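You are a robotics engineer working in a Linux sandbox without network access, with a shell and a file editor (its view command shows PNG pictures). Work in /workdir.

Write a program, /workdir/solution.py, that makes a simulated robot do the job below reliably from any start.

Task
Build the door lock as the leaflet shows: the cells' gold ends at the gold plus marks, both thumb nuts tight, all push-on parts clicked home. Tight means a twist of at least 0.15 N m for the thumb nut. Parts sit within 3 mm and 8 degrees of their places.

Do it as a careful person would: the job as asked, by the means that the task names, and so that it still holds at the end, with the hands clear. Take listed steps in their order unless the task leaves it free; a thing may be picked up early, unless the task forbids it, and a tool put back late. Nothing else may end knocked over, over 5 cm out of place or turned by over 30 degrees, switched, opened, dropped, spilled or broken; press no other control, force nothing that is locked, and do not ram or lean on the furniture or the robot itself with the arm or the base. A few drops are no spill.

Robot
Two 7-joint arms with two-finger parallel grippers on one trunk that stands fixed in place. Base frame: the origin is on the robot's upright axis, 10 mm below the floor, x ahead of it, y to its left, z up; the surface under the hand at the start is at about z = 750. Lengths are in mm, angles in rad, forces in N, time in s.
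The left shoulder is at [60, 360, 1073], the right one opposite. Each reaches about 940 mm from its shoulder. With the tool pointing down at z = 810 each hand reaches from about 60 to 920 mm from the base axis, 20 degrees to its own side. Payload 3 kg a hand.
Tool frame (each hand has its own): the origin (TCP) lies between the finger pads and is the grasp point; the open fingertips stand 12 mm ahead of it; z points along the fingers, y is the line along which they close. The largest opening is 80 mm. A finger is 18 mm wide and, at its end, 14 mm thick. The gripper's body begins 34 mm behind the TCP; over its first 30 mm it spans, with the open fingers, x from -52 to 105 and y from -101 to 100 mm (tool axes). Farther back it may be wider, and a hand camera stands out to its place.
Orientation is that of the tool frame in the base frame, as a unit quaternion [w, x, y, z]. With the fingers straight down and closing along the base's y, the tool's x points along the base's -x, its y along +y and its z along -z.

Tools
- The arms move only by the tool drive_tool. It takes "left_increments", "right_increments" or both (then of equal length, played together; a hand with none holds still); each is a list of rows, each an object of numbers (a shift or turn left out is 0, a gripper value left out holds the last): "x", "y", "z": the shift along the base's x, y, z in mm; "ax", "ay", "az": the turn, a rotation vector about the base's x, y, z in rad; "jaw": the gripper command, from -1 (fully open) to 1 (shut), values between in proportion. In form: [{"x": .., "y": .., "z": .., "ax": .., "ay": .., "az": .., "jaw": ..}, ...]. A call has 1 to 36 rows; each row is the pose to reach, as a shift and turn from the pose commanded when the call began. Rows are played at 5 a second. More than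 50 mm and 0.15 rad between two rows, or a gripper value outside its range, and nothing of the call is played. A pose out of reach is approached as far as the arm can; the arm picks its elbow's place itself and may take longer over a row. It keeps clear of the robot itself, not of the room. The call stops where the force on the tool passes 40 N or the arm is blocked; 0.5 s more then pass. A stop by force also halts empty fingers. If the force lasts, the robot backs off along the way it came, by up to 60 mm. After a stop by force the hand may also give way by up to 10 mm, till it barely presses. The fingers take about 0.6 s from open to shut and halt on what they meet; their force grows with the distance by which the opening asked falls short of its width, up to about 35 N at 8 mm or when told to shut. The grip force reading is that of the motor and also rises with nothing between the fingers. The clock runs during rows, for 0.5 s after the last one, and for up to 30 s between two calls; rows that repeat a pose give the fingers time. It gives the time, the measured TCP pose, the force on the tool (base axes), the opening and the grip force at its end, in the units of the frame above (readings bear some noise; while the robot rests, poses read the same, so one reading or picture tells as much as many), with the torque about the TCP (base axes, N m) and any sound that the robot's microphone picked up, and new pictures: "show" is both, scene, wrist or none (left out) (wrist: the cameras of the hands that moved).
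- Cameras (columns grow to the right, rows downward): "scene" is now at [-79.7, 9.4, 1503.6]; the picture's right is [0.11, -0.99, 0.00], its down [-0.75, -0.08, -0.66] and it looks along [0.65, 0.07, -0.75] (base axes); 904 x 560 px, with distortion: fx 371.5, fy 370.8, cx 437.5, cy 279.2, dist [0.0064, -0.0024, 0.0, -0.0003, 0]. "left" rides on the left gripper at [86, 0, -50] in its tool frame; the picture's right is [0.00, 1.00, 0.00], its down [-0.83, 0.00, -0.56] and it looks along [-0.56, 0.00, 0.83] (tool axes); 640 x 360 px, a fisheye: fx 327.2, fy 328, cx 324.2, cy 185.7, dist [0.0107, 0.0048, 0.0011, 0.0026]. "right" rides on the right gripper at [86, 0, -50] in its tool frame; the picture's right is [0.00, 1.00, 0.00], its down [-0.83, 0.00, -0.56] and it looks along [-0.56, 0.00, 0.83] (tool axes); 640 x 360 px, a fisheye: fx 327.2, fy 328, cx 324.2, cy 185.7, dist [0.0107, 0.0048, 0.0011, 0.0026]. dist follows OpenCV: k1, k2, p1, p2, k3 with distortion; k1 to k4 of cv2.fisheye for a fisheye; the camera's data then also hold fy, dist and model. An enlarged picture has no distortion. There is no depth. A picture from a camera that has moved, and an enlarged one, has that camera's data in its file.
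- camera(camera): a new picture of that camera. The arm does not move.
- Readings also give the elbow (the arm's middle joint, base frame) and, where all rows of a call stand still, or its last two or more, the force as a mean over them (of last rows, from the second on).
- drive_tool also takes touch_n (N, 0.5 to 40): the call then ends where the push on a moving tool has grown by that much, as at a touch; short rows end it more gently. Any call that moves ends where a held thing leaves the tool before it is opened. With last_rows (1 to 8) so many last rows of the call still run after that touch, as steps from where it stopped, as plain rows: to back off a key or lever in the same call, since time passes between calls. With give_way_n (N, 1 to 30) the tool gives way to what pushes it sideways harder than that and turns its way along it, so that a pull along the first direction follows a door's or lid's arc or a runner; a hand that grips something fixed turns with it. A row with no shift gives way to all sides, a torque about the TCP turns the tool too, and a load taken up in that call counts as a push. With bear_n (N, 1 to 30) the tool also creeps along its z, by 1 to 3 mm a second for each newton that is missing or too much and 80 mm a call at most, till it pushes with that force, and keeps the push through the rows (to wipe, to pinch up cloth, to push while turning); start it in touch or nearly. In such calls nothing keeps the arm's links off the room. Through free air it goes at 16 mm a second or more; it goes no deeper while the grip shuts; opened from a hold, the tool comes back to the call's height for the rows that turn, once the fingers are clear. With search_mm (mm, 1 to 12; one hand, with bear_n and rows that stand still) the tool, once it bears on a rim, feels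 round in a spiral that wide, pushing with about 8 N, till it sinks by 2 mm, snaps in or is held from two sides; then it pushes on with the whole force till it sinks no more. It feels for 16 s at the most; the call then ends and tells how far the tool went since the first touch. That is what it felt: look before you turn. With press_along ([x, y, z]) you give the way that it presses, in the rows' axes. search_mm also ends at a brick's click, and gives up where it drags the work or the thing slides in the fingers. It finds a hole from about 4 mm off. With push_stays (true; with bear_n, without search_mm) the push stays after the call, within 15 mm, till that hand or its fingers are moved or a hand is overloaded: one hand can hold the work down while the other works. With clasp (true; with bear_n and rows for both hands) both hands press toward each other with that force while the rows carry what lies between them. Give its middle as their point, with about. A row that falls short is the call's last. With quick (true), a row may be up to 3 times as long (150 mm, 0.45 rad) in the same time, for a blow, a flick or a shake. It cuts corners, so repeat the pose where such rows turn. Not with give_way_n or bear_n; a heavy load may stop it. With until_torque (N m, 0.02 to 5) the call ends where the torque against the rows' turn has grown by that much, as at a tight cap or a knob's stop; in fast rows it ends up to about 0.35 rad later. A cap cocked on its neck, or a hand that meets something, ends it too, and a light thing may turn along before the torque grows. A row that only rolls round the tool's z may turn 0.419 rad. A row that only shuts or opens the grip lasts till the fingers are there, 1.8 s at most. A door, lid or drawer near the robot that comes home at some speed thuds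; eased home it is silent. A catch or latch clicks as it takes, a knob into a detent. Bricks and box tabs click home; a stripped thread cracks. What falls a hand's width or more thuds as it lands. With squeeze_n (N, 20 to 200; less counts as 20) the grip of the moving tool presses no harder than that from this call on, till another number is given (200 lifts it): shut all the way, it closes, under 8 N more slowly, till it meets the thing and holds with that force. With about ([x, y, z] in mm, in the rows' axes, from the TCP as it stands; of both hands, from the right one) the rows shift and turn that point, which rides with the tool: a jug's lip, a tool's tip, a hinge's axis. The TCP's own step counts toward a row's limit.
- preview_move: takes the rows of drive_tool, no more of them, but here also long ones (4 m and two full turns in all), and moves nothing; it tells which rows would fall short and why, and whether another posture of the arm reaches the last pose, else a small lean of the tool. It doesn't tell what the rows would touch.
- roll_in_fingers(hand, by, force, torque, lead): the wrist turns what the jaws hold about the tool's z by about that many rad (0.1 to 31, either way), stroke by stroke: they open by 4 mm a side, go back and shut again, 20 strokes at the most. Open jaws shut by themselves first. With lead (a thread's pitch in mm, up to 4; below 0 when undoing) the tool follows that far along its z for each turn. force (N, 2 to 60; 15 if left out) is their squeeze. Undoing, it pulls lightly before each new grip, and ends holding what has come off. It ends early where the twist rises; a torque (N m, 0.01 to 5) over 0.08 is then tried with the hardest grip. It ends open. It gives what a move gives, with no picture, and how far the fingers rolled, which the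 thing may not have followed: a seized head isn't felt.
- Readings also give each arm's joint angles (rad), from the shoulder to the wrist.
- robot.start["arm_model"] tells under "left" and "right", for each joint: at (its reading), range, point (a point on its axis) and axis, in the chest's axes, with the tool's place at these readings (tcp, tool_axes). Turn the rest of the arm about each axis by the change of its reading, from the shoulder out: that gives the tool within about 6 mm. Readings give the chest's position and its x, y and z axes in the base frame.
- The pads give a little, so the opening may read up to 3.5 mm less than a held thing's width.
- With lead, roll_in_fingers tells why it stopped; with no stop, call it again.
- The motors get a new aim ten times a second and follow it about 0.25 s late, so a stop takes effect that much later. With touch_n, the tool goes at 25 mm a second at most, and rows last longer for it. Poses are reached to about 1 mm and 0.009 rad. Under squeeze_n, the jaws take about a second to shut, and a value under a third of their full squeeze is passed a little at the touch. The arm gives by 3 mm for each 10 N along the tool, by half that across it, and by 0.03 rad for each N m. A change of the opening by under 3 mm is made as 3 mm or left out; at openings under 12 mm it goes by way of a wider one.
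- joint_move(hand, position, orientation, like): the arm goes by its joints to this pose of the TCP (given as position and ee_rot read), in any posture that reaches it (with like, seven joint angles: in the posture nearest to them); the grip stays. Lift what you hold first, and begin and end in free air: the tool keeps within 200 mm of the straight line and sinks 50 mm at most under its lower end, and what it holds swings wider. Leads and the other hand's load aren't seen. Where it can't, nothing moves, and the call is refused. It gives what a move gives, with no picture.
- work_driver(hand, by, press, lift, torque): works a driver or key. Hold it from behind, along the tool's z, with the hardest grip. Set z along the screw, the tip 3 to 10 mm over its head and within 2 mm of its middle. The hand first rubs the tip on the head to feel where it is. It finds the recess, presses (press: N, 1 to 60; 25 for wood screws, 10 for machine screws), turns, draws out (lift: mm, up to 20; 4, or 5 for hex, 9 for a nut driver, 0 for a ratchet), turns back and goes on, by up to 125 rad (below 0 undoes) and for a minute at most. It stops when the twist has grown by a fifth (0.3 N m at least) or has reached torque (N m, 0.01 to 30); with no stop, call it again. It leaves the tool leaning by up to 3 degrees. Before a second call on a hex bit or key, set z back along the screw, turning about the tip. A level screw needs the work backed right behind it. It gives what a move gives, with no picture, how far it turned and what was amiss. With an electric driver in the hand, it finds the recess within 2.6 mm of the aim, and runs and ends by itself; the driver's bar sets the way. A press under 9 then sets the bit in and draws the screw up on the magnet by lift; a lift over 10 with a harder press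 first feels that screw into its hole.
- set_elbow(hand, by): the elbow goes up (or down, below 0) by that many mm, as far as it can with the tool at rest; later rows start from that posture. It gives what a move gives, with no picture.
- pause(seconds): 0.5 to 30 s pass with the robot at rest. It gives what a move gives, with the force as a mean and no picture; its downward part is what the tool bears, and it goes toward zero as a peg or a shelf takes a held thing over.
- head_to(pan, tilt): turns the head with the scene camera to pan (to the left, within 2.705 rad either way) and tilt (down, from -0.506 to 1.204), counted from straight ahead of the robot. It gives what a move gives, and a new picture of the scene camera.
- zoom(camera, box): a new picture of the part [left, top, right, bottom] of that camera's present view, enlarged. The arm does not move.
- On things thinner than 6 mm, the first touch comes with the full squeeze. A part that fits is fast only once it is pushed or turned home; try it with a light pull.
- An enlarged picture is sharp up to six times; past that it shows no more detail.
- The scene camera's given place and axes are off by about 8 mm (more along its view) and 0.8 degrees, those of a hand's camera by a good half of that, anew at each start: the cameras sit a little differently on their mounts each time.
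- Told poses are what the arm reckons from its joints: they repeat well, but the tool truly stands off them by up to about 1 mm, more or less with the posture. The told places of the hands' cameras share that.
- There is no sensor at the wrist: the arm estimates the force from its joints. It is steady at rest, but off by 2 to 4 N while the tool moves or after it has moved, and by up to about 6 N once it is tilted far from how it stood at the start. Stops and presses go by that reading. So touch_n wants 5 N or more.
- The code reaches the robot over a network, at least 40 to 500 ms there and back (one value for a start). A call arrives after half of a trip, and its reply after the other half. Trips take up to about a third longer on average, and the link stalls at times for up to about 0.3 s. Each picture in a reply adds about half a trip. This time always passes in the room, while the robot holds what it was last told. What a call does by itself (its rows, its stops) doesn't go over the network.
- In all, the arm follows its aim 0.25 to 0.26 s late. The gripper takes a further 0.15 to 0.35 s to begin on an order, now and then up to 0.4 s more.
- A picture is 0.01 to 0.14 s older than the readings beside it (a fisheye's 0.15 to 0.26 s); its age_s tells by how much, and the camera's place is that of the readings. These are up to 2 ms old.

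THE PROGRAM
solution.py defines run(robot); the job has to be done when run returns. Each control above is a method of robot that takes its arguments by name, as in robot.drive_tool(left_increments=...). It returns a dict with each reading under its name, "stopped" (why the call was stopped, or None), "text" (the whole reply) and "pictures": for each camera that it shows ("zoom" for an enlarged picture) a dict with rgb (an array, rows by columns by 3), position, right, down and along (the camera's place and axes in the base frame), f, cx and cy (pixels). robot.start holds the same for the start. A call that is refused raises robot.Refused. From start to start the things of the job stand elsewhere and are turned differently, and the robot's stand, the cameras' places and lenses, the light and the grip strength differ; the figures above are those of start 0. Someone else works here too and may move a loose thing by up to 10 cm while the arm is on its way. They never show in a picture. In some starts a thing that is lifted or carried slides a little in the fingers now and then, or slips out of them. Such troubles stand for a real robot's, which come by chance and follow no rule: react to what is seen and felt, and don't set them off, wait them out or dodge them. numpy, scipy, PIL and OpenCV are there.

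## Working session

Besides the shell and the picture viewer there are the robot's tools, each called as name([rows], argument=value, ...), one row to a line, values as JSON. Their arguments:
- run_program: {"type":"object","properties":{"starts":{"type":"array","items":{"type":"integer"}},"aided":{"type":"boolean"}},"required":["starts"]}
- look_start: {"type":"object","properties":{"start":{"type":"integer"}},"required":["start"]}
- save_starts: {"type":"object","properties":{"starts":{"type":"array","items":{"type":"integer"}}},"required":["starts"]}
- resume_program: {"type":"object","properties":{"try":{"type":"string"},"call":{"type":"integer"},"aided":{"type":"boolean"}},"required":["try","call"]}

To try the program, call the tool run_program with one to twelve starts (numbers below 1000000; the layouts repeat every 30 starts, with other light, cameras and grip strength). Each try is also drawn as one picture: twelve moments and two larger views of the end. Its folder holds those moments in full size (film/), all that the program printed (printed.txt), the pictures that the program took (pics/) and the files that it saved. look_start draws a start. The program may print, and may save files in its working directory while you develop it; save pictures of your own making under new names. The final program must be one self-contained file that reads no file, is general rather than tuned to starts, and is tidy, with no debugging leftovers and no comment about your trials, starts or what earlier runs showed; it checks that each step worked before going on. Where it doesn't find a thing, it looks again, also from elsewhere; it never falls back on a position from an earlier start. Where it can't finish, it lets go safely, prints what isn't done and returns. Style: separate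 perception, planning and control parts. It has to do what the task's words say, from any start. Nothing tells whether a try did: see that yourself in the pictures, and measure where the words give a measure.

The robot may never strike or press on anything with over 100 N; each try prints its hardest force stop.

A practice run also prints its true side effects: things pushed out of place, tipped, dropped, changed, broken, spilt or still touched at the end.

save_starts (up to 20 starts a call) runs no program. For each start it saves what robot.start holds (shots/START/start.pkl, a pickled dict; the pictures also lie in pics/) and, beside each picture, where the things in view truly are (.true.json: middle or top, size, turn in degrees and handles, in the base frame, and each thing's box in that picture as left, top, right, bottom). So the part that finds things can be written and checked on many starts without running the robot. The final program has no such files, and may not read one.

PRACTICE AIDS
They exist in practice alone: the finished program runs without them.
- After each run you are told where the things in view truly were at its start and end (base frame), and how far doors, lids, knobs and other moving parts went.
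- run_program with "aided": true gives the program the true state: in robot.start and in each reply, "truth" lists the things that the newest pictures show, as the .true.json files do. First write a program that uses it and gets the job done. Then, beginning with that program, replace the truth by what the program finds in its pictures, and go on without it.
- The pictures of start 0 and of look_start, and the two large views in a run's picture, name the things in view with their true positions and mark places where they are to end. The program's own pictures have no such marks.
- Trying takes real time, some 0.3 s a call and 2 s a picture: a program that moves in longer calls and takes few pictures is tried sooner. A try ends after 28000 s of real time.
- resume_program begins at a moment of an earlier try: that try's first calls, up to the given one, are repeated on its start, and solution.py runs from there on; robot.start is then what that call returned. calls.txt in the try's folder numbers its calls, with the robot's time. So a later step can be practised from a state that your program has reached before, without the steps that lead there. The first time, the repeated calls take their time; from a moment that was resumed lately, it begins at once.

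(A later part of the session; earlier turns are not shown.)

run_program(starts=[204,205,206,207,208,209,210,211,212,213,214,215])

```text
start 204: the program ran to its end; ended at 1564 s after 890 calls; force stops 0; side effects: none; picture: runs/047_start204/film.png
truly, at the start (base frame, mm): door lock case middle [664.0, 59.0, 752.0], turned -85.0 degrees; steel deadbolt middle [586.0, 385.0, 742.0], turned 163.0 degrees; black spindle gear middle [401.0, 391.0, 751.0], turned -78.0 degrees; white drive gear middle [785.0, 172.0, 741.0], turned -150.0 degrees; yellow worm gear middle [663.0, 223.0, 741.0], turned 179.0 degrees; green circuit board middle [778.0, 109.0, 738.0], turned 153.0 degrees; gear cover middle [894.0, 418.0, 745.0], turned -134.0 degrees; penlight cell middle [768.0, -84.0, 743.0], turned -84.0 degrees; penlight cell middle [772.0, -119.0, 743.0], turned -84.0 degrees; penlight cell middle [775.0, -154.0, 743.0], turned -84.0 degrees; penlight cell middle [779.0, -189.0, 743.0], turned -84.0 degrees; small motor middle [646.0, 289.0, 740.0], turned -49.0 degrees; red heat sensor middle [467.0, 142.0, 738.0], turned -106.0 degrees; thumb nut middle [532.0, 87.0, 738.0], turned 25.0 degrees; thumb nut middle [642.0, -176.0, 738.0], turned -141.0 degrees; bronze knob middle [819.0, 16.0, 740.0], turned -178.0 degrees
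truly, at the end (base frame, mm): door lock case middle [619.0, 2.0, 752.0], turned -115.0 degrees; steel deadbolt middle [687.0, 60.0, 747.0], turned -116.0 degrees; black spindle gear middle [643.0, 56.0, 756.0], turned -121.0 degrees; white drive gear middle [627.0, 22.0, 746.0], turned -164.0 degrees; yellow worm gear middle [602.0, 14.0, 746.0], turned 166.0 degrees; green circuit board middle [657.0, -3.0, 747.0], turned -115.0 degrees; gear cover middle [638.0, 41.0, 760.0], turned -115.0 degrees; penlight cell middle [585.0, -21.0, 744.0], turned -115.0 degrees; penlight cell middle [577.0, -38.0, 744.0], turned 65.0 degrees; penlight cell middle [569.0, -54.0, 744.0], turned -115.0 degrees; penlight cell middle [561.0, -71.0, 744.0], turned 65.0 degrees; small motor middle [591.0, 38.0, 745.0], turned -115.0 degrees; red heat sensor middle [609.0, 79.0, 746.0], turned -55.0 degrees; thumb nut middle [619.0, 103.0, 768.0], turned -13.0 degrees; thumb nut middle [624.0, -7.0, 768.0], turned -161.0 degrees; bronze knob middle [643.0, 56.0, 772.0], turned 171.0 degrees
Setback in fitting the button: the right arm was stopped: stopped in row 18 (right hand): the held thing left the tool; the commanded pose is now the measured one
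Setback in fitting the button: the button slid in the fingers
Setback in fitting the relay: the right arm was stopped: stopped in row 14 (right hand): the held thing left the tool; the commanded pose is now the measured one
The door lock is built.

start 205: the program ran to its end; ended at 1602 s after 956 calls; force stops 0; side effects: none; picture: runs/047_start205/film.png
truly, at the start (base frame, mm): door lock case middle [620.0, -58.0, 757.0], turned -2.0 degrees; steel deadbolt middle [524.0, 103.0, 746.0], turned -99.0 degrees; black spindle gear middle [598.0, 249.0, 755.0], turned 24.0 degrees; white drive gear middle [812.0, -32.0, 746.0], turned 151.0 degrees; yellow worm gear middle [697.0, 142.0, 746.0], turned 136.0 degrees; green circuit board middle [829.0, 311.0, 742.0], turned -160.0 degrees; gear cover middle [816.0, 96.0, 749.0], turned -179.0 degrees; penlight cell middle [720.0, -157.0, 747.0], turned -81.0 degrees; penlight cell middle [725.0, -189.0, 747.0], turned -81.0 degrees; penlight cell middle [730.0, -220.0, 747.0], turned -81.0 degrees; penlight cell middle [734.0, -251.0, 747.0], turned -81.0 degrees; small motor middle [742.0, 306.0, 744.0], turned 34.0 degrees; red heat sensor middle [696.0, 266.0, 742.0], turned 116.0 degrees; thumb nut middle [650.0, -177.0, 742.0], turned -74.0 degrees; thumb nut middle [454.0, -238.0, 742.0], turned -66.0 degrees; bronze knob middle [807.0, -468.0, 744.0], turned -86.0 degrees
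truly, at the end (base frame, mm): door lock case middle [560.0, -39.0, 757.0], turned -2.0 degrees; steel deadbolt middle [478.0, 2.0, 751.0], turned -2.0 degrees; black spindle gear middle [499.0, -39.0, 761.0], turned -8.0 degrees; yellow worm gear middle [556.0, -60.0, 751.0], turned 77.0 degrees; green circuit board middle [548.0, -1.0, 752.0], turned -2.0 degrees; gear cover middle [516.0, -38.0, 765.0], turned -2.0 degrees; penlight cell middle [636.0, -64.0, 748.0], turned -2.0 degrees; penlight cell middle [654.0, -65.0, 748.0], turned -2.0 degrees; penlight cell middle [598.0, -63.0, 748.0], turned -1.0 degrees; penlight cell middle [617.0, -64.0, 748.0], turned 178.0 degrees; small motor middle [538.0, -81.0, 749.0], turned -2.0 degrees; red heat sensor middle [491.0, -81.0, 750.0], turned 45.0 degrees; thumb nut middle [567.0, -31.0, 774.0], turned 121.0 degrees; thumb nut middle [464.0, -81.0, 774.0], turned 133.0 degrees; bronze knob middle [499.0, -39.0, 777.0], turned -44.0 degrees; green push button middle [550.0, -1.0, 770.0], turned 115.0 degrees
Setback in fitting the gear cover: the left arm was stopped: stopped in row 7 (left hand): the held thing left the tool; the commanded pose is now the measured one
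Setback in fitting the thumb nut: the thumb nut does not show on its stud
Setback in fitting the thumb nut: the thumb nut does not show on its stud
Setback in fitting the thumb nut: the thumb nut does not show on its stud
Setback in fitting the cell: the right arm was stopped: stopped in row 5 (right hand): the held thing left the tool; the commanded pose is now the measured one
The door lock is built.

start 206: the program ran to its end; ended at 1439 s after 810 calls; force stops 0; side effects: none; picture: runs/047_start206/film.png
truly, at the start (base frame, mm): door lock case middle [662.0, 9.0, 753.0], turned 86.0 degrees; steel deadbolt middle [613.0, 225.0, 744.0], turned -175.0 degrees; black spindle gear middle [854.0, 456.0, 752.0], turned 88.0 degrees; white drive gear middle [551.0, 124.0, 744.0], turned -150.0 degrees; yellow worm gear middle [669.0, 168.0, 744.0], turned 24.0 degrees; green circuit board middle [749.0, 402.0, 741.0], turned -25.0 degrees; gear cover middle [843.0, 200.0, 747.0], turned -115.0 degrees; penlight cell middle [595.0, -126.0, 745.0], turned -97.0 degrees; penlight cell middle [591.0, -160.0, 745.0], turned -97.0 degrees; penlight cell middle [586.0, -194.0, 745.0], turned -97.0 degrees; penlight cell middle [582.0, -228.0, 745.0], turned -97.0 degrees; small motor middle [454.0, 185.0, 742.0], turned 34.0 degrees; red heat sensor middle [652.0, 286.0, 740.0], turned -35.0 degrees; thumb nut middle [425.0, -15.0, 740.0], turned -173.0 degrees; thumb nut middle [454.0, -70.0, 740.0], turned 131.0 degrees; bronze knob middle [521.0, -43.0, 743.0], turned 14.0 degrees
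truly, at the end (base frame, mm): door lock case middle [666.0, 8.0, 753.0], turned 87.0 degrees; steel deadbolt middle [629.0, -64.0, 749.0], turned 87.0 degrees; black spindle gear middle [665.0, -46.0, 757.0], turned 47.0 degrees; white drive gear middle [667.0, -12.0, 748.0], turned -158.0 degrees; yellow worm gear middle [685.0, 3.0, 748.0], turned 26.0 degrees; green circuit board middle [632.0, -1.0, 749.0], turned 87.0 degrees; gear cover middle [663.0, -31.0, 760.0], turned 87.0 degrees; penlight cell middle [690.0, 58.0, 746.0], turned -93.0 degrees; penlight cell middle [690.0, 74.0, 746.0], turned 87.0 degrees; penlight cell middle [689.0, 41.0, 746.0], turned 88.0 degrees; penlight cell middle [691.0, 91.0, 746.0], turned -93.0 degrees; small motor middle [703.0, -12.0, 747.0], turned 87.0 degrees; red heat sensor middle [702.0, -53.0, 748.0], turned 102.0 degrees; thumb nut middle [702.0, -77.0, 768.0], turned 127.0 degrees; thumb nut middle [659.0, 14.0, 768.0], turned 124.0 degrees; bronze knob middle [665.0, -46.0, 772.0], turned -13.0 degrees
Setback in fitting the knob: the fingers did not close on the knob as they should
The door lock is built.

start 207: the program ran to its end; ended at 1425 s after 774 calls; force stops 0; side effects: none; picture: runs/047_start207/film.png
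truly, at the start (base frame, mm): door lock case middle [524.0, 71.0, 767.0], turned 171.0 degrees; steel deadbolt middle [387.0, 263.0, 756.0], turned 89.0 degrees; black spindle gear middle [794.0, 2.0, 765.0], turned 95.0 degrees; white drive gear middle [484.0, 195.0, 756.0], turned -143.0 degrees; yellow worm gear middle [551.0, 349.0, 756.0], turned -135.0 degrees; green circuit board middle [699.0, 346.0, 753.0], turned 146.0 degrees; gear cover middle [475.0, 480.0, 759.0], turned -13.0 degrees; penlight cell middle [659.0, -177.0, 757.0], turned -90.0 degrees; penlight cell middle [659.0, -211.0, 757.0], turned -90.0 degrees; penlight cell middle [659.0, -245.0, 757.0], turned -90.0 degrees; penlight cell middle [659.0, -278.0, 757.0], turned -90.0 degrees; small motor middle [683.0, 165.0, 754.0], turned -1.0 degrees; red heat sensor middle [744.0, 248.0, 753.0], turned 74.0 degrees; thumb nut middle [479.0, -123.0, 753.0], turned -50.0 degrees; thumb nut middle [675.0, -326.0, 753.0], turned -108.0 degrees; bronze knob middle [511.0, -43.0, 755.0], turned -163.0 degrees
truly, at the end (base frame, mm): door lock case middle [526.0, 68.0, 767.0], turned 171.0 degrees; steel deadbolt middle [599.0, 20.0, 761.0], turned 171.0 degrees; black spindle gear middle [584.0, 61.0, 770.0], turned 109.0 degrees; white drive gear middle [548.0, 67.0, 761.0], turned -59.0 degrees; yellow worm gear middle [534.0, 88.0, 761.0], turned -111.0 degrees; green circuit board middle [533.0, 31.0, 762.0], turned 171.0 degrees; gear cover middle [569.0, 62.0, 774.0], turned 171.0 degrees; penlight cell middle [495.0, 96.0, 759.0], turned 171.0 degrees; penlight cell middle [442.0, 105.0, 759.0], turned -9.0 degrees; penlight cell middle [460.0, 102.0, 759.0], turned 171.0 degrees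; penlight cell middle [477.0, 99.0, 759.0], turned -9.0 degrees; small motor middle [552.0, 105.0, 760.0], turned 171.0 degrees; red heat sensor middle [596.0, 99.0, 761.0], turned -95.0 degrees; thumb nut middle [519.0, 61.0, 783.0], turned -122.0 degrees; thumb nut middle [622.0, 96.0, 783.0], turned -166.0 degrees; bronze knob middle [584.0, 61.0, 786.0], turned -142.0 degrees
Setback in fitting the sensor: the fingers did not close on the sensor as they should
Setback in fitting the sensor: the right arm was stopped: stopped in row 6 (right hand): the arm was blocked (hand on something outside); the commanded pose is now the measured one
The door lock is built.

start 208: the program ran to its end; ended at 1336 s after 814 calls; force stops 1, the hardest at 40 N; side effects: none; picture: runs/047_start208/film.png
truly, at the start (base frame, mm): door lock case middle [695.0, -88.0, 768.0], turned 157.0 degrees; steel deadbolt middle [679.0, 411.0, 757.0], turned 99.0 degrees; black spindle gear middle [345.0, 309.0, 766.0], turned -58.0 degrees; white drive gear middle [523.0, 106.0, 757.0], turned 151.0 degrees; yellow worm gear middle [601.0, 341.0, 757.0], turned -148.0 degrees; green circuit board middle [751.0, 82.0, 753.0], turned -55.0 degrees; gear cover middle [774.0, 220.0, 760.0], turned 116.0 degrees; penlight cell middle [629.0, -226.0, 758.0], turned -96.0 degrees; penlight cell middle [626.0, -259.0, 758.0], turned -96.0 degrees; penlight cell middle [622.0, -293.0, 758.0], turned -96.0 degrees; penlight cell middle [618.0, -326.0, 758.0], turned -96.0 degrees; small motor middle [884.0, 366.0, 755.0], turned -125.0 degrees; red heat sensor middle [595.0, 78.0, 753.0], turned 79.0 degrees; thumb nut middle [514.0, -189.0, 753.0], turned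 96.0 degrees; thumb nut middle [528.0, -272.0, 753.0], turned -78.0 degrees; bronze knob middle [602.0, -503.0, 756.0], turned 143.0 degrees
truly, at the end (base frame, mm): door lock case middle [579.0, -58.0, 768.0], turned 157.0 degrees; steel deadbolt middle [641.0, -124.0, 762.0], turned 158.0 degrees; black spindle gear middle [635.0, -79.0, 771.0], turned -107.0 degrees; white drive gear middle [600.0, -64.0, 762.0], turned -122.0 degrees; yellow worm gear middle [591.0, -39.0, 762.0], turned -124.0 degrees; green circuit board middle [576.0, -97.0, 763.0], turned 157.0 degrees; gear cover middle [619.0, -75.0, 775.0], turned 157.0 degrees; penlight cell middle [553.0, -22.0, 759.0], turned 157.0 degrees; penlight cell middle [503.0, 0.0, 759.0], turned 158.0 degrees; penlight cell middle [520.0, -7.0, 759.0], turned 157.0 degrees; penlight cell middle [537.0, -14.0, 759.0], turned -23.0 degrees; small motor middle [614.0, -27.0, 760.0], turned 157.0 degrees; red heat sensor middle [657.0, -43.0, 761.0], turned -5.0 degrees; thumb nut middle [682.0, -53.0, 784.0], turned 95.0 degrees; thumb nut middle [570.0, -63.0, 784.0], turned -60.0 degrees; bronze knob middle [635.0, -79.0, 788.0], turned 179.0 degrees
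Setback in fitting the cell: the right arm was stopped: stopped in row 9 (right hand): the held thing left the tool; the commanded pose is now the measured one
The door lock is built.

start 209: the program ran to its end; ended at 1428 s after 754 calls; force stops 0; side effects: none; picture: runs/047_start209/film.png
truly, at the start (base frame, mm): door lock case middle [739.0, -160.0, 759.0], turned -125.0 degrees; steel deadbolt middle [506.0, 251.0, 749.0], turned -13.0 degrees; black spindle gear middle [733.0, 7.0, 758.0], turned 177.0 degrees; white drive gear middle [603.0, 78.0, 749.0], turned 29.0 degrees; yellow worm gear middle [681.0, 97.0, 749.0], turned -54.0 degrees; green circuit board middle [838.0, 278.0, 746.0], turned 52.0 degrees; gear cover middle [778.0, 106.0, 752.0], turned -97.0 degrees; penlight cell middle [634.0, -317.0, 751.0], turned -97.0 degrees; penlight cell middle [630.0, -348.0, 751.0], turned -97.0 degrees; penlight cell middle [627.0, -379.0, 751.0], turned -97.0 degrees; penlight cell middle [623.0, -410.0, 751.0], turned -97.0 degrees; small motor middle [717.0, 391.0, 748.0], turned 66.0 degrees; red heat sensor middle [488.0, -48.0, 746.0], turned 53.0 degrees; thumb nut middle [563.0, -193.0, 746.0], turned -130.0 degrees; thumb nut middle [567.0, -290.0, 746.0], turned 26.0 degrees; bronze knob middle [585.0, -125.0, 748.0], turned 171.0 degrees
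truly, at the end (base frame, mm): door lock case middle [439.0, -200.0, 759.0], turned -95.0 degrees; steel deadbolt middle [480.0, -127.0, 754.0], turned -96.0 degrees; black spindle gear middle [443.0, -144.0, 763.0], turned 147.0 degrees; white drive gear middle [439.0, -179.0, 754.0], turned 35.0 degrees; yellow worm gear middle [420.0, -194.0, 754.0], turned -107.0 degrees; green circuit board middle [474.0, -191.0, 755.0], turned -96.0 degrees; gear cover middle [442.0, -159.0, 766.0], turned -95.0 degrees; penlight cell middle [416.0, -231.0, 752.0], turned -95.0 degrees; penlight cell middle [414.0, -248.0, 752.0], turned 85.0 degrees; penlight cell middle [412.0, -266.0, 752.0], turned -95.0 degrees; penlight cell middle [411.0, -283.0, 752.0], turned 85.0 degrees; small motor middle [402.0, -177.0, 753.0], turned -95.0 degrees; red heat sensor middle [405.0, -135.0, 753.0], turned 147.0 degrees; thumb nut middle [406.0, -111.0, 774.0], turned -12.0 degrees; thumb nut middle [446.0, -206.0, 774.0], turned 143.0 degrees; bronze knob middle [443.0, -144.0, 778.0], turned 166.0 degrees
Setback in fitting the yellow gear: the yellow gear is not where it was
The door lock is built.

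start 210: the program ran to its end; ended at 1113 s after 722 calls; force stops 0; side effects: none; picture: runs/047_start210/film.png
truly, at the start (base frame, mm): door lock case middle [573.0, 105.0, 768.0], turned -66.0 degrees; steel deadbolt middle [707.0, 404.0, 759.0], turned 76.0 degrees; black spindle gear middle [807.0, 176.0, 767.0], turned 141.0 degrees; white drive gear middle [685.0, 266.0, 758.0], turned -77.0 degrees; yellow worm gear middle [790.0, 269.0, 758.0], turned -149.0 degrees; green circuit board middle [526.0, 430.0, 755.0], turned 6.0 degrees; gear cover middle [788.0, 0.0, 761.0], turned -114.0 degrees; penlight cell middle [678.0, -182.0, 760.0], turned -92.0 degrees; penlight cell middle [677.0, -214.0, 760.0], turned -92.0 degrees; penlight cell middle [676.0, -246.0, 760.0], turned -92.0 degrees; penlight cell middle [675.0, -278.0, 760.0], turned -92.0 degrees; small motor middle [514.0, 277.0, 757.0], turned -116.0 degrees; red heat sensor middle [747.0, 346.0, 755.0], turned -23.0 degrees; thumb nut middle [524.0, -30.0, 755.0], turned 90.0 degrees; thumb nut middle [404.0, -231.0, 755.0], turned -156.0 degrees; bronze knob middle [541.0, -398.0, 757.0], turned -139.0 degrees
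truly, at the end (base frame, mm): door lock case middle [562.0, 107.0, 768.0], turned -65.0 degrees; steel deadbolt middle [561.0, 189.0, 763.0], turned -65.0 degrees; black spindle gear middle [537.0, 155.0, 772.0], turned 132.0 degrees; white drive gear middle [551.0, 124.0, 763.0], turned -98.0 degrees; yellow worm gear middle [543.0, 102.0, 763.0], turned -166.0 degrees; green circuit board middle [588.0, 131.0, 764.0], turned -65.0 degrees; gear cover middle [545.0, 143.0, 775.0], turned -65.0 degrees; penlight cell middle [558.0, 68.0, 761.0], turned -65.0 degrees; penlight cell middle [572.0, 37.0, 761.0], turned -65.0 degrees; penlight cell middle [579.0, 21.0, 761.0], turned 115.0 degrees; penlight cell middle [565.0, 53.0, 761.0], turned 115.0 degrees; small motor middle [519.0, 108.0, 762.0], turned -65.0 degrees; red heat sensor middle [501.0, 145.0, 763.0], turned 7.0 degrees; thumb nut middle [490.0, 166.0, 783.0], turned -91.0 degrees; thumb nut middle [571.0, 105.0, 783.0], turned 37.0 degrees; bronze knob middle [537.0, 155.0, 787.0], turned -84.0 degrees
Setback in fitting the deadbolt: the fingers did not close on the deadbolt as they should
The door lock is built.

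start 211: the program ran to its end; ended at 1492 s after 803 calls; force stops 0; side effects: none; picture: runs/047_start211/film.png
truly, at the start (base frame, mm): door lock case middle [714.0, -107.0, 755.0], turned -4.0 degrees; steel deadbolt middle [578.0, 33.0, 745.0], turned -177.0 degrees; black spindle gear middle [453.0, -82.0, 754.0], turned -76.0 degrees; white drive gear middle [792.0, 28.0, 745.0], turned 83.0 degrees; yellow worm gear middle [689.0, 357.0, 745.0], turned -34.0 degrees; green circuit board middle [736.0, 282.0, 742.0], turned -145.0 degrees; gear cover middle [850.0, 166.0, 748.0], turned 13.0 degrees; penlight cell middle [641.0, -210.0, 747.0], turned -91.0 degrees; penlight cell middle [641.0, -244.0, 747.0], turned -91.0 degrees; penlight cell middle [640.0, -278.0, 747.0], turned -91.0 degrees; penlight cell middle [640.0, -312.0, 747.0], turned -91.0 degrees; small motor middle [648.0, 130.0, 743.0], turned 139.0 degrees; red heat sensor middle [835.0, 280.0, 742.0], turned 62.0 degrees; thumb nut middle [499.0, -308.0, 742.0], turned 139.0 degrees; thumb nut middle [582.0, -433.0, 742.0], turned 121.0 degrees; bronze knob middle [583.0, -584.0, 744.0], turned -97.0 degrees
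truly, at the end (base frame, mm): door lock case middle [480.0, 159.0, 755.0], turned -4.0 degrees; steel deadbolt middle [405.0, 200.0, 750.0], turned -4.0 degrees; black spindle gear middle [425.0, 161.0, 759.0], turned -55.0 degrees; white drive gear middle [459.0, 159.0, 750.0], turned 175.0 degrees; yellow worm gear middle [475.0, 140.0, 750.0], turned -38.0 degrees; green circuit board middle [470.0, 195.0, 751.0], turned -4.0 degrees; gear cover middle [439.0, 162.0, 762.0], turned -4.0 degrees; penlight cell middle [514.0, 136.0, 748.0], turned -4.0 degrees; penlight cell middle [548.0, 134.0, 748.0], turned -4.0 degrees; penlight cell middle [531.0, 135.0, 748.0], turned 176.0 degrees; penlight cell middle [565.0, 132.0, 748.0], turned 176.0 degrees; small motor middle [458.0, 122.0, 748.0], turned -5.0 degrees; red heat sensor middle [416.0, 123.0, 749.0], turned -18.0 degrees; thumb nut middle [486.0, 167.0, 771.0], turned 164.0 degrees; thumb nut middle [391.0, 124.0, 771.0], turned -178.0 degrees; bronze knob middle [425.0, 161.0, 774.0], turned -24.0 degrees
Setback in fitting the cell: the right arm was stopped: stopped in row 11 (right hand): the held thing left the tool; the commanded pose is now the measured one
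The door lock is built.

start 212: the program ran to its end; ended at 1662 s after 900 calls; force stops 0; side effects: none; picture: runs/047_start212/film.png
truly, at the start (base frame, mm): door lock case middle [731.0, 100.0, 762.0], turned -84.0 degrees; steel deadbolt middle [570.0, 324.0, 752.0], turned 121.0 degrees; black spindle gear middle [861.0, 55.0, 761.0], turned 128.0 degrees; white drive gear middle [560.0, 165.0, 752.0], turned -130.0 degrees; yellow worm gear middle [828.0, 456.0, 752.0], turned 89.0 degrees; green circuit board middle [749.0, 541.0, 748.0], turned 16.0 degrees; gear cover middle [732.0, 363.0, 755.0], turned -106.0 degrees; penlight cell middle [644.0, -72.0, 753.0], turned -66.0 degrees; penlight cell middle [656.0, -101.0, 753.0], turned -66.0 degrees; penlight cell middle [669.0, -129.0, 753.0], turned -66.0 degrees; penlight cell middle [681.0, -158.0, 753.0], turned -66.0 degrees; small motor middle [530.0, 559.0, 750.0], turned 108.0 degrees; red heat sensor middle [561.0, 258.0, 748.0], turned 32.0 degrees; thumb nut middle [499.0, -63.0, 748.0], turned 137.0 degrees; thumb nut middle [560.0, -259.0, 748.0], turned 159.0 degrees; bronze knob middle [610.0, 55.0, 750.0], turned -79.0 degrees
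truly, at the end (base frame, mm): door lock case middle [441.0, 97.0, 762.0], turned -85.0 degrees; steel deadbolt middle [470.0, 181.0, 757.0], turned -85.0 degrees; black spindle gear middle [434.0, 155.0, 766.0], turned 124.0 degrees; white drive gear middle [437.0, 118.0, 757.0], turned -117.0 degrees; yellow worm gear middle [421.0, 98.0, 757.0], turned 62.0 degrees; green circuit board middle [477.0, 112.0, 758.0], turned -85.0 degrees; gear cover middle [437.0, 139.0, 770.0], turned -85.0 degrees; penlight cell middle [428.0, 4.0, 754.0], turned 95.0 degrees; penlight cell middle [423.0, 58.0, 754.0], turned -85.0 degrees; penlight cell middle [425.0, 41.0, 754.0], turned 95.0 degrees; penlight cell middle [427.0, 22.0, 754.0], turned -85.0 degrees; small motor middle [399.0, 113.0, 755.0], turned -83.0 degrees; red heat sensor middle [393.0, 158.0, 756.0], turned -68.0 degrees; thumb nut middle [389.0, 184.0, 779.0], turned 88.0 degrees; thumb nut middle [450.0, 92.0, 779.0], turned 124.0 degrees; bronze knob middle [434.0, 155.0, 782.0], turned -73.0 degrees
Setback in fitting the deadbolt: the deadbolt is not where it was
Setback in fitting the sensor: the right arm fell short of its aim
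Setback in fitting the sensor: the right arm was stopped: stopped in row 8 (right hand): the force on the tool changed by as much as was asked; the commanded pose now lies on the row's line, as far along as the tool got
Setback in fitting the sensor: the right arm was stopped: stopped in row 8 (right hand): the force on the tool changed by as much as was asked; the commanded pose now lies on the row's line, as far along as the tool got
Setback in fitting the sensor: the right arm was stopped: stopped in row 8 (right hand): the force on the tool changed by as much as was asked; the commanded pose now lies on the row's line, as far along as the tool got
Setback in fitting the buzzer: the right arm was stopped: stopped in row 17 (right hand): the held thing left the tool; the commanded pose is now the measured one
The door lock is built.

start 213: the program ran to its end; ended at 1445 s after 755 calls; force stops 0; side effects: none; picture: runs/047_start213/film.png
truly, at the start (base frame, mm): door lock case middle [639.0, 54.0, 761.0], turned -170.0 degrees; steel deadbolt middle [807.0, 178.0, 751.0], turned 115.0 degrees; black spindle gear middle [720.0, 517.0, 760.0], turned -140.0 degrees; white drive gear middle [882.0, 178.0, 750.0], turned -112.0 degrees; yellow worm gear middle [710.0, 215.0, 750.0], turned -9.0 degrees; green circuit board middle [622.0, 312.0, 747.0], turned -61.0 degrees; gear cover middle [489.0, 404.0, 753.0], turned 4.0 degrees; penlight cell middle [703.0, -108.0, 752.0], turned -68.0 degrees; penlight cell middle [715.0, -139.0, 752.0], turned -68.0 degrees; penlight cell middle [728.0, -171.0, 752.0], turned -68.0 degrees; penlight cell middle [740.0, -202.0, 752.0], turned -68.0 degrees; small motor middle [816.0,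 286.0, 749.0], turned -145.0 degrees; red heat sensor middle [667.0, 384.0, 747.0], turned -92.0 degrees; thumb nut middle [589.0, -128.0, 747.0], turned -178.0 degrees; thumb nut middle [517.0, -169.0, 747.0], turned 39.0 degrees; bronze knob middle [910.0, -144.0, 749.0], turned 166.0 degrees
truly, at the end (base frame, mm): door lock case middle [557.0, 59.0, 761.0], turned -170.0 degrees; steel deadbolt middle [645.0, 37.0, 756.0], turned -170.0 degrees; black spindle gear middle [615.0, 71.0, 765.0], turned 173.0 degrees; white drive gear middle [578.0, 65.0, 755.0], turned -23.0 degrees; yellow worm gear middle [557.0, 80.0, 755.0], turned -46.0 degrees; green circuit board middle [576.0, 25.0, 756.0], turned -170.0 degrees; gear cover middle [600.0, 66.0, 769.0], turned -170.0 degrees; penlight cell middle [499.0, 73.0, 753.0], turned 10.0 degrees; penlight cell middle [463.0, 66.0, 753.0], turned 11.0 degrees; penlight cell middle [518.0, 76.0, 753.0], turned -170.0 degrees; penlight cell middle [481.0, 70.0, 753.0], turned -170.0 degrees; small motor middle [570.0, 104.0, 754.0], turned -170.0 degrees; red heat sensor middle [615.0, 113.0, 755.0], turned -47.0 degrees; thumb nut middle [641.0, 118.0, 777.0], turned 179.0 degrees; thumb nut middle [553.0, 50.0, 777.0], turned 16.0 degrees; bronze knob middle [615.0, 71.0, 781.0], turned -169.0 degrees
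Setback in fitting the circuit board: the left arm was stopped: stopped in row 4 (left hand): the held thing left the tool; the commanded pose is now the measured one
The door lock is built.

start 214: the program ran to its end; ended at 1859 s after 843 calls; force stops 0; side effects: none; picture: runs/047_start214/film.png
truly, at the start (base frame, mm): door lock case middle [603.0, -144.0, 751.0], turned -11.0 degrees; steel deadbolt middle [539.0, -268.0, 740.0], turned -45.0 degrees; black spindle gear middle [874.0, 303.0, 749.0], turned 172.0 degrees; white drive gear middle [518.0, 8.0, 740.0], turned -88.0 degrees; yellow worm gear middle [513.0, 177.0, 740.0], turned -71.0 degrees; green circuit board middle [735.0, -21.0, 737.0], turned 179.0 degrees; gear cover middle [809.0, 75.0, 743.0], turned 87.0 degrees; penlight cell middle [636.0, -273.0, 742.0], turned -90.0 degrees; penlight cell middle [636.0, -304.0, 742.0], turned -90.0 degrees; penlight cell middle [635.0, -335.0, 742.0], turned -90.0 degrees; penlight cell middle [635.0, -366.0, 742.0], turned -90.0 degrees; small motor middle [578.0, 67.0, 738.0], turned -47.0 degrees; red heat sensor middle [540.0, 123.0, 736.0], turned -36.0 degrees; thumb nut middle [460.0, -237.0, 736.0], turned -106.0 degrees; thumb nut middle [393.0, -307.0, 736.0], turned -39.0 degrees; bronze knob middle [573.0, -546.0, 739.0], turned 59.0 degrees
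truly, at the end (base frame, mm): door lock case middle [520.0, -120.0, 751.0], turned -11.0 degrees; steel deadbolt middle [446.0, -68.0, 746.0], turned -11.0 degrees; black spindle gear middle [461.0, -111.0, 755.0], turned 130.0 degrees; white drive gear middle [498.0, -118.0, 745.0], turned 6.0 degrees; yellow worm gear middle [512.0, -140.0, 745.0], turned -112.0 degrees; green circuit board middle [515.0, -81.0, 746.0], turned -11.0 degrees; gear cover middle [477.0, -112.0, 759.0], turned -11.0 degrees; penlight cell middle [589.0, -156.0, 743.0], turned -11.0 degrees; penlight cell middle [553.0, -149.0, 743.0], turned -11.0 degrees; penlight cell middle [571.0, -152.0, 743.0], turned 169.0 degrees; penlight cell middle [607.0, -159.0, 743.0], turned 169.0 degrees; small motor middle [492.0, -158.0, 744.0], turned -12.0 degrees; red heat sensor middle [447.0, -150.0, 745.0], turned -71.0 degrees; thumb nut middle [528.0, -113.0, 768.0], turned -32.0 degrees; thumb nut middle [420.0, -146.0, 768.0], turned -52.0 degrees; bronze knob middle [461.0, -111.0, 771.0], turned 108.0 degrees
Setback in fitting the thumb nut: the right arm was stopped: stopped in row 9 (right hand): the held thing left the tool; the commanded pose is now the measured one
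Setback in fitting the relay: no relay is in sight
Setback in fitting the relay: the left arm fell short of its aim
The door lock is built.

start 215: the program ran to its end; ended at 1252 s after 761 calls; force stops 0; side effects: none; picture: runs/047_start215/film.png
truly, at the start (base frame, mm): door lock case middle [755.0, -8.0, 770.0], turned -1.0 degrees; steel deadbolt middle [661.0, 185.0, 760.0], turned 134.0 degrees; black spindle gear middle [464.0, 480.0, 769.0], turned 148.0 degrees; white drive gear middle [633.0, 269.0, 759.0], turned 44.0 degrees; yellow worm gear middle [807.0, 169.0, 759.0], turned -114.0 degrees; green circuit board middle [460.0, 106.0, 756.0], turned -85.0 degrees; gear cover middle [816.0, 408.0, 763.0], turned 55.0 degrees; penlight cell middle [720.0, -154.0, 761.0], turned -91.0 degrees; penlight cell middle [719.0, -188.0, 761.0], turned -91.0 degrees; penlight cell middle [719.0, -223.0, 761.0], turned -91.0 degrees; penlight cell middle [718.0, -258.0, 761.0], turned -91.0 degrees; small motor middle [819.0, 109.0, 758.0], turned 149.0 degrees; red heat sensor middle [497.0, 407.0, 756.0], turned -109.0 degrees; thumb nut middle [493.0, -45.0, 756.0], turned -2.0 degrees; thumb nut middle [482.0, -103.0, 756.0], turned 16.0 degrees; bronze knob middle [548.0, -458.0, 758.0], turned 167.0 degrees
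truly, at the end (base frame, mm): door lock case middle [619.0, 22.0, 770.0], turned -32.0 degrees; steel deadbolt middle [569.0, 98.0, 765.0], turned -32.0 degrees; black spindle gear middle [567.0, 52.0, 774.0], turned 85.0 degrees; white drive gear middle [600.0, 32.0, 765.0], turned 16.0 degrees; yellow worm gear middle [605.0, 6.0, 765.0], turned -111.0 degrees; green circuit board middle [629.0, 60.0, 765.0], turned -32.0 degrees; gear cover middle [583.0, 45.0, 778.0], turned -33.0 degrees; penlight cell middle [639.0, -17.0, 762.0], turned -33.0 degrees; penlight cell middle [687.0, -47.0, 762.0], turned 148.0 degrees; penlight cell middle [670.0, -37.0, 762.0], turned -32.0 degrees; penlight cell middle [655.0, -27.0, 762.0], turned 148.0 degrees; small motor middle [579.0, -3.0, 763.0], turned -32.0 degrees; red heat sensor middle [540.0, 20.0, 764.0], turned -33.0 degrees; thumb nut middle [516.0, 34.0, 787.0], turned -173.0 degrees; thumb nut middle [629.0, 25.0, 787.0], turned -144.0 degrees; bronze knob middle [567.0, 52.0, 791.0], turned -137.0 degrees
The door lock is built.
```

```bash
cd /workdir; cmp solution.py dev/solution_047.py && echo same; ls runs/047_start205 runs/047_start205/film; ls runs/047_start205/pics | tail -12; grep -c "left the tool" runs/047_start*/printed.txt; cat dev/mont.py
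```

```text
same
runs/047_start205:
calls.txt
film
film.png
pics
printed.txt
solution.py

runs/047_start205/film:
00_0s.png
01_68s.png
02_110s.png
03_178s.png
04_284s.png
05_440s.png
06_610s.png
07_839s.png
08_955s.png
09_1146s.png
10_1333s.png
11_1602s.png
977_zoom.json
977_zoom.png
980_zoom.json
980_zoom.png
982_zoom.json
982_zoom.png
986_zoom.json
986_zoom.png
987_zoom.json
987_zoom.png
996_zoom.json
996_zoom.png
runs/047_start204/printed.txt:2
runs/047_start205/printed.txt:2
runs/047_start206/printed.txt:0
runs/047_start207/printed.txt:0
runs/047_start208/printed.txt:1
runs/047_start209/printed.txt:0
runs/047_start210/printed.txt:0
runs/047_start211/printed.txt:1
runs/047_start212/printed.txt:1
runs/047_start213/printed.txt:1
runs/047_start214/printed.txt:1
runs/047_start215/printed.txt:0
import sys
from PIL import Image, ImageDraw
def mont(files,cols,size=None,out='/tmp/m.png'):
    ims=[Image.open(f).convert('RGB') for f in files]
    if size: ims=[im.resize((size,int(im.height*size/im.width)),Image.LANCZOS) for im in ims]
    w=max(i.width for i in ims);h=max(i.height for i in ims)
    W=Image.new('RGB',(w*cols,h*((len(ims)+cols-1)//cols)))
    for i,im in enumerate(ims):
        ImageDraw.Draw(im).text((3,3),files[i].split('/')[-1],fill=(255,255,0))
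        W.paste(im,(w*(i%cols),h*(i//cols)))
    W.save(out)
if __name__=='__main__':
    mont(sys.argv[4:],int(sys.argv[2]),int(sys.argv[3]),sys.argv[1])
```

```bash
cd /workdir && cat > dev/endpics.py <<'E'
import sys,glob,numpy as np,cv2
run=sys.argv[1]; A,B=[],[]
for d in sorted(glob.glob(f'runs/{run}_start*')):
    fs=sorted(glob.glob(d+'/pics/*_zoom.png'),key=lambda f:int(f.split('/')[-1].split('_')[0]))
    def score(f):
        h=cv2.cvtColor(cv2.imread(f),cv2.COLOR_BGR2HSV); return ((h[...,0]>60)&(h[...,0]<92)&(h[...,1]>110)&(h[...,2]>35)).sum()
    for L,f in ((A,max(fs[-10:-7],key=score)),(B,fs[-1])):
        im=cv2.resize(cv2.imread(f),(400,400),interpolation=cv2.INTER_AREA); im=np.uint8(255*(im/255)**.7); cv2.putText(im,d[-3:],(5,22),0,.7,(0,255,255),2); L.append(im)
for L,o in ((A,'/tmp/a.png'),(B,'/tmp/b.png')):
    L+=[0*L[0]]*(-len(L)%4); cv2.imwrite(o,np.vstack([np.hstack(L[k:k+4]) for k in range(0,len(L),4)]))
E
python dev/endpics.py 047
```

```text
(no output)
```

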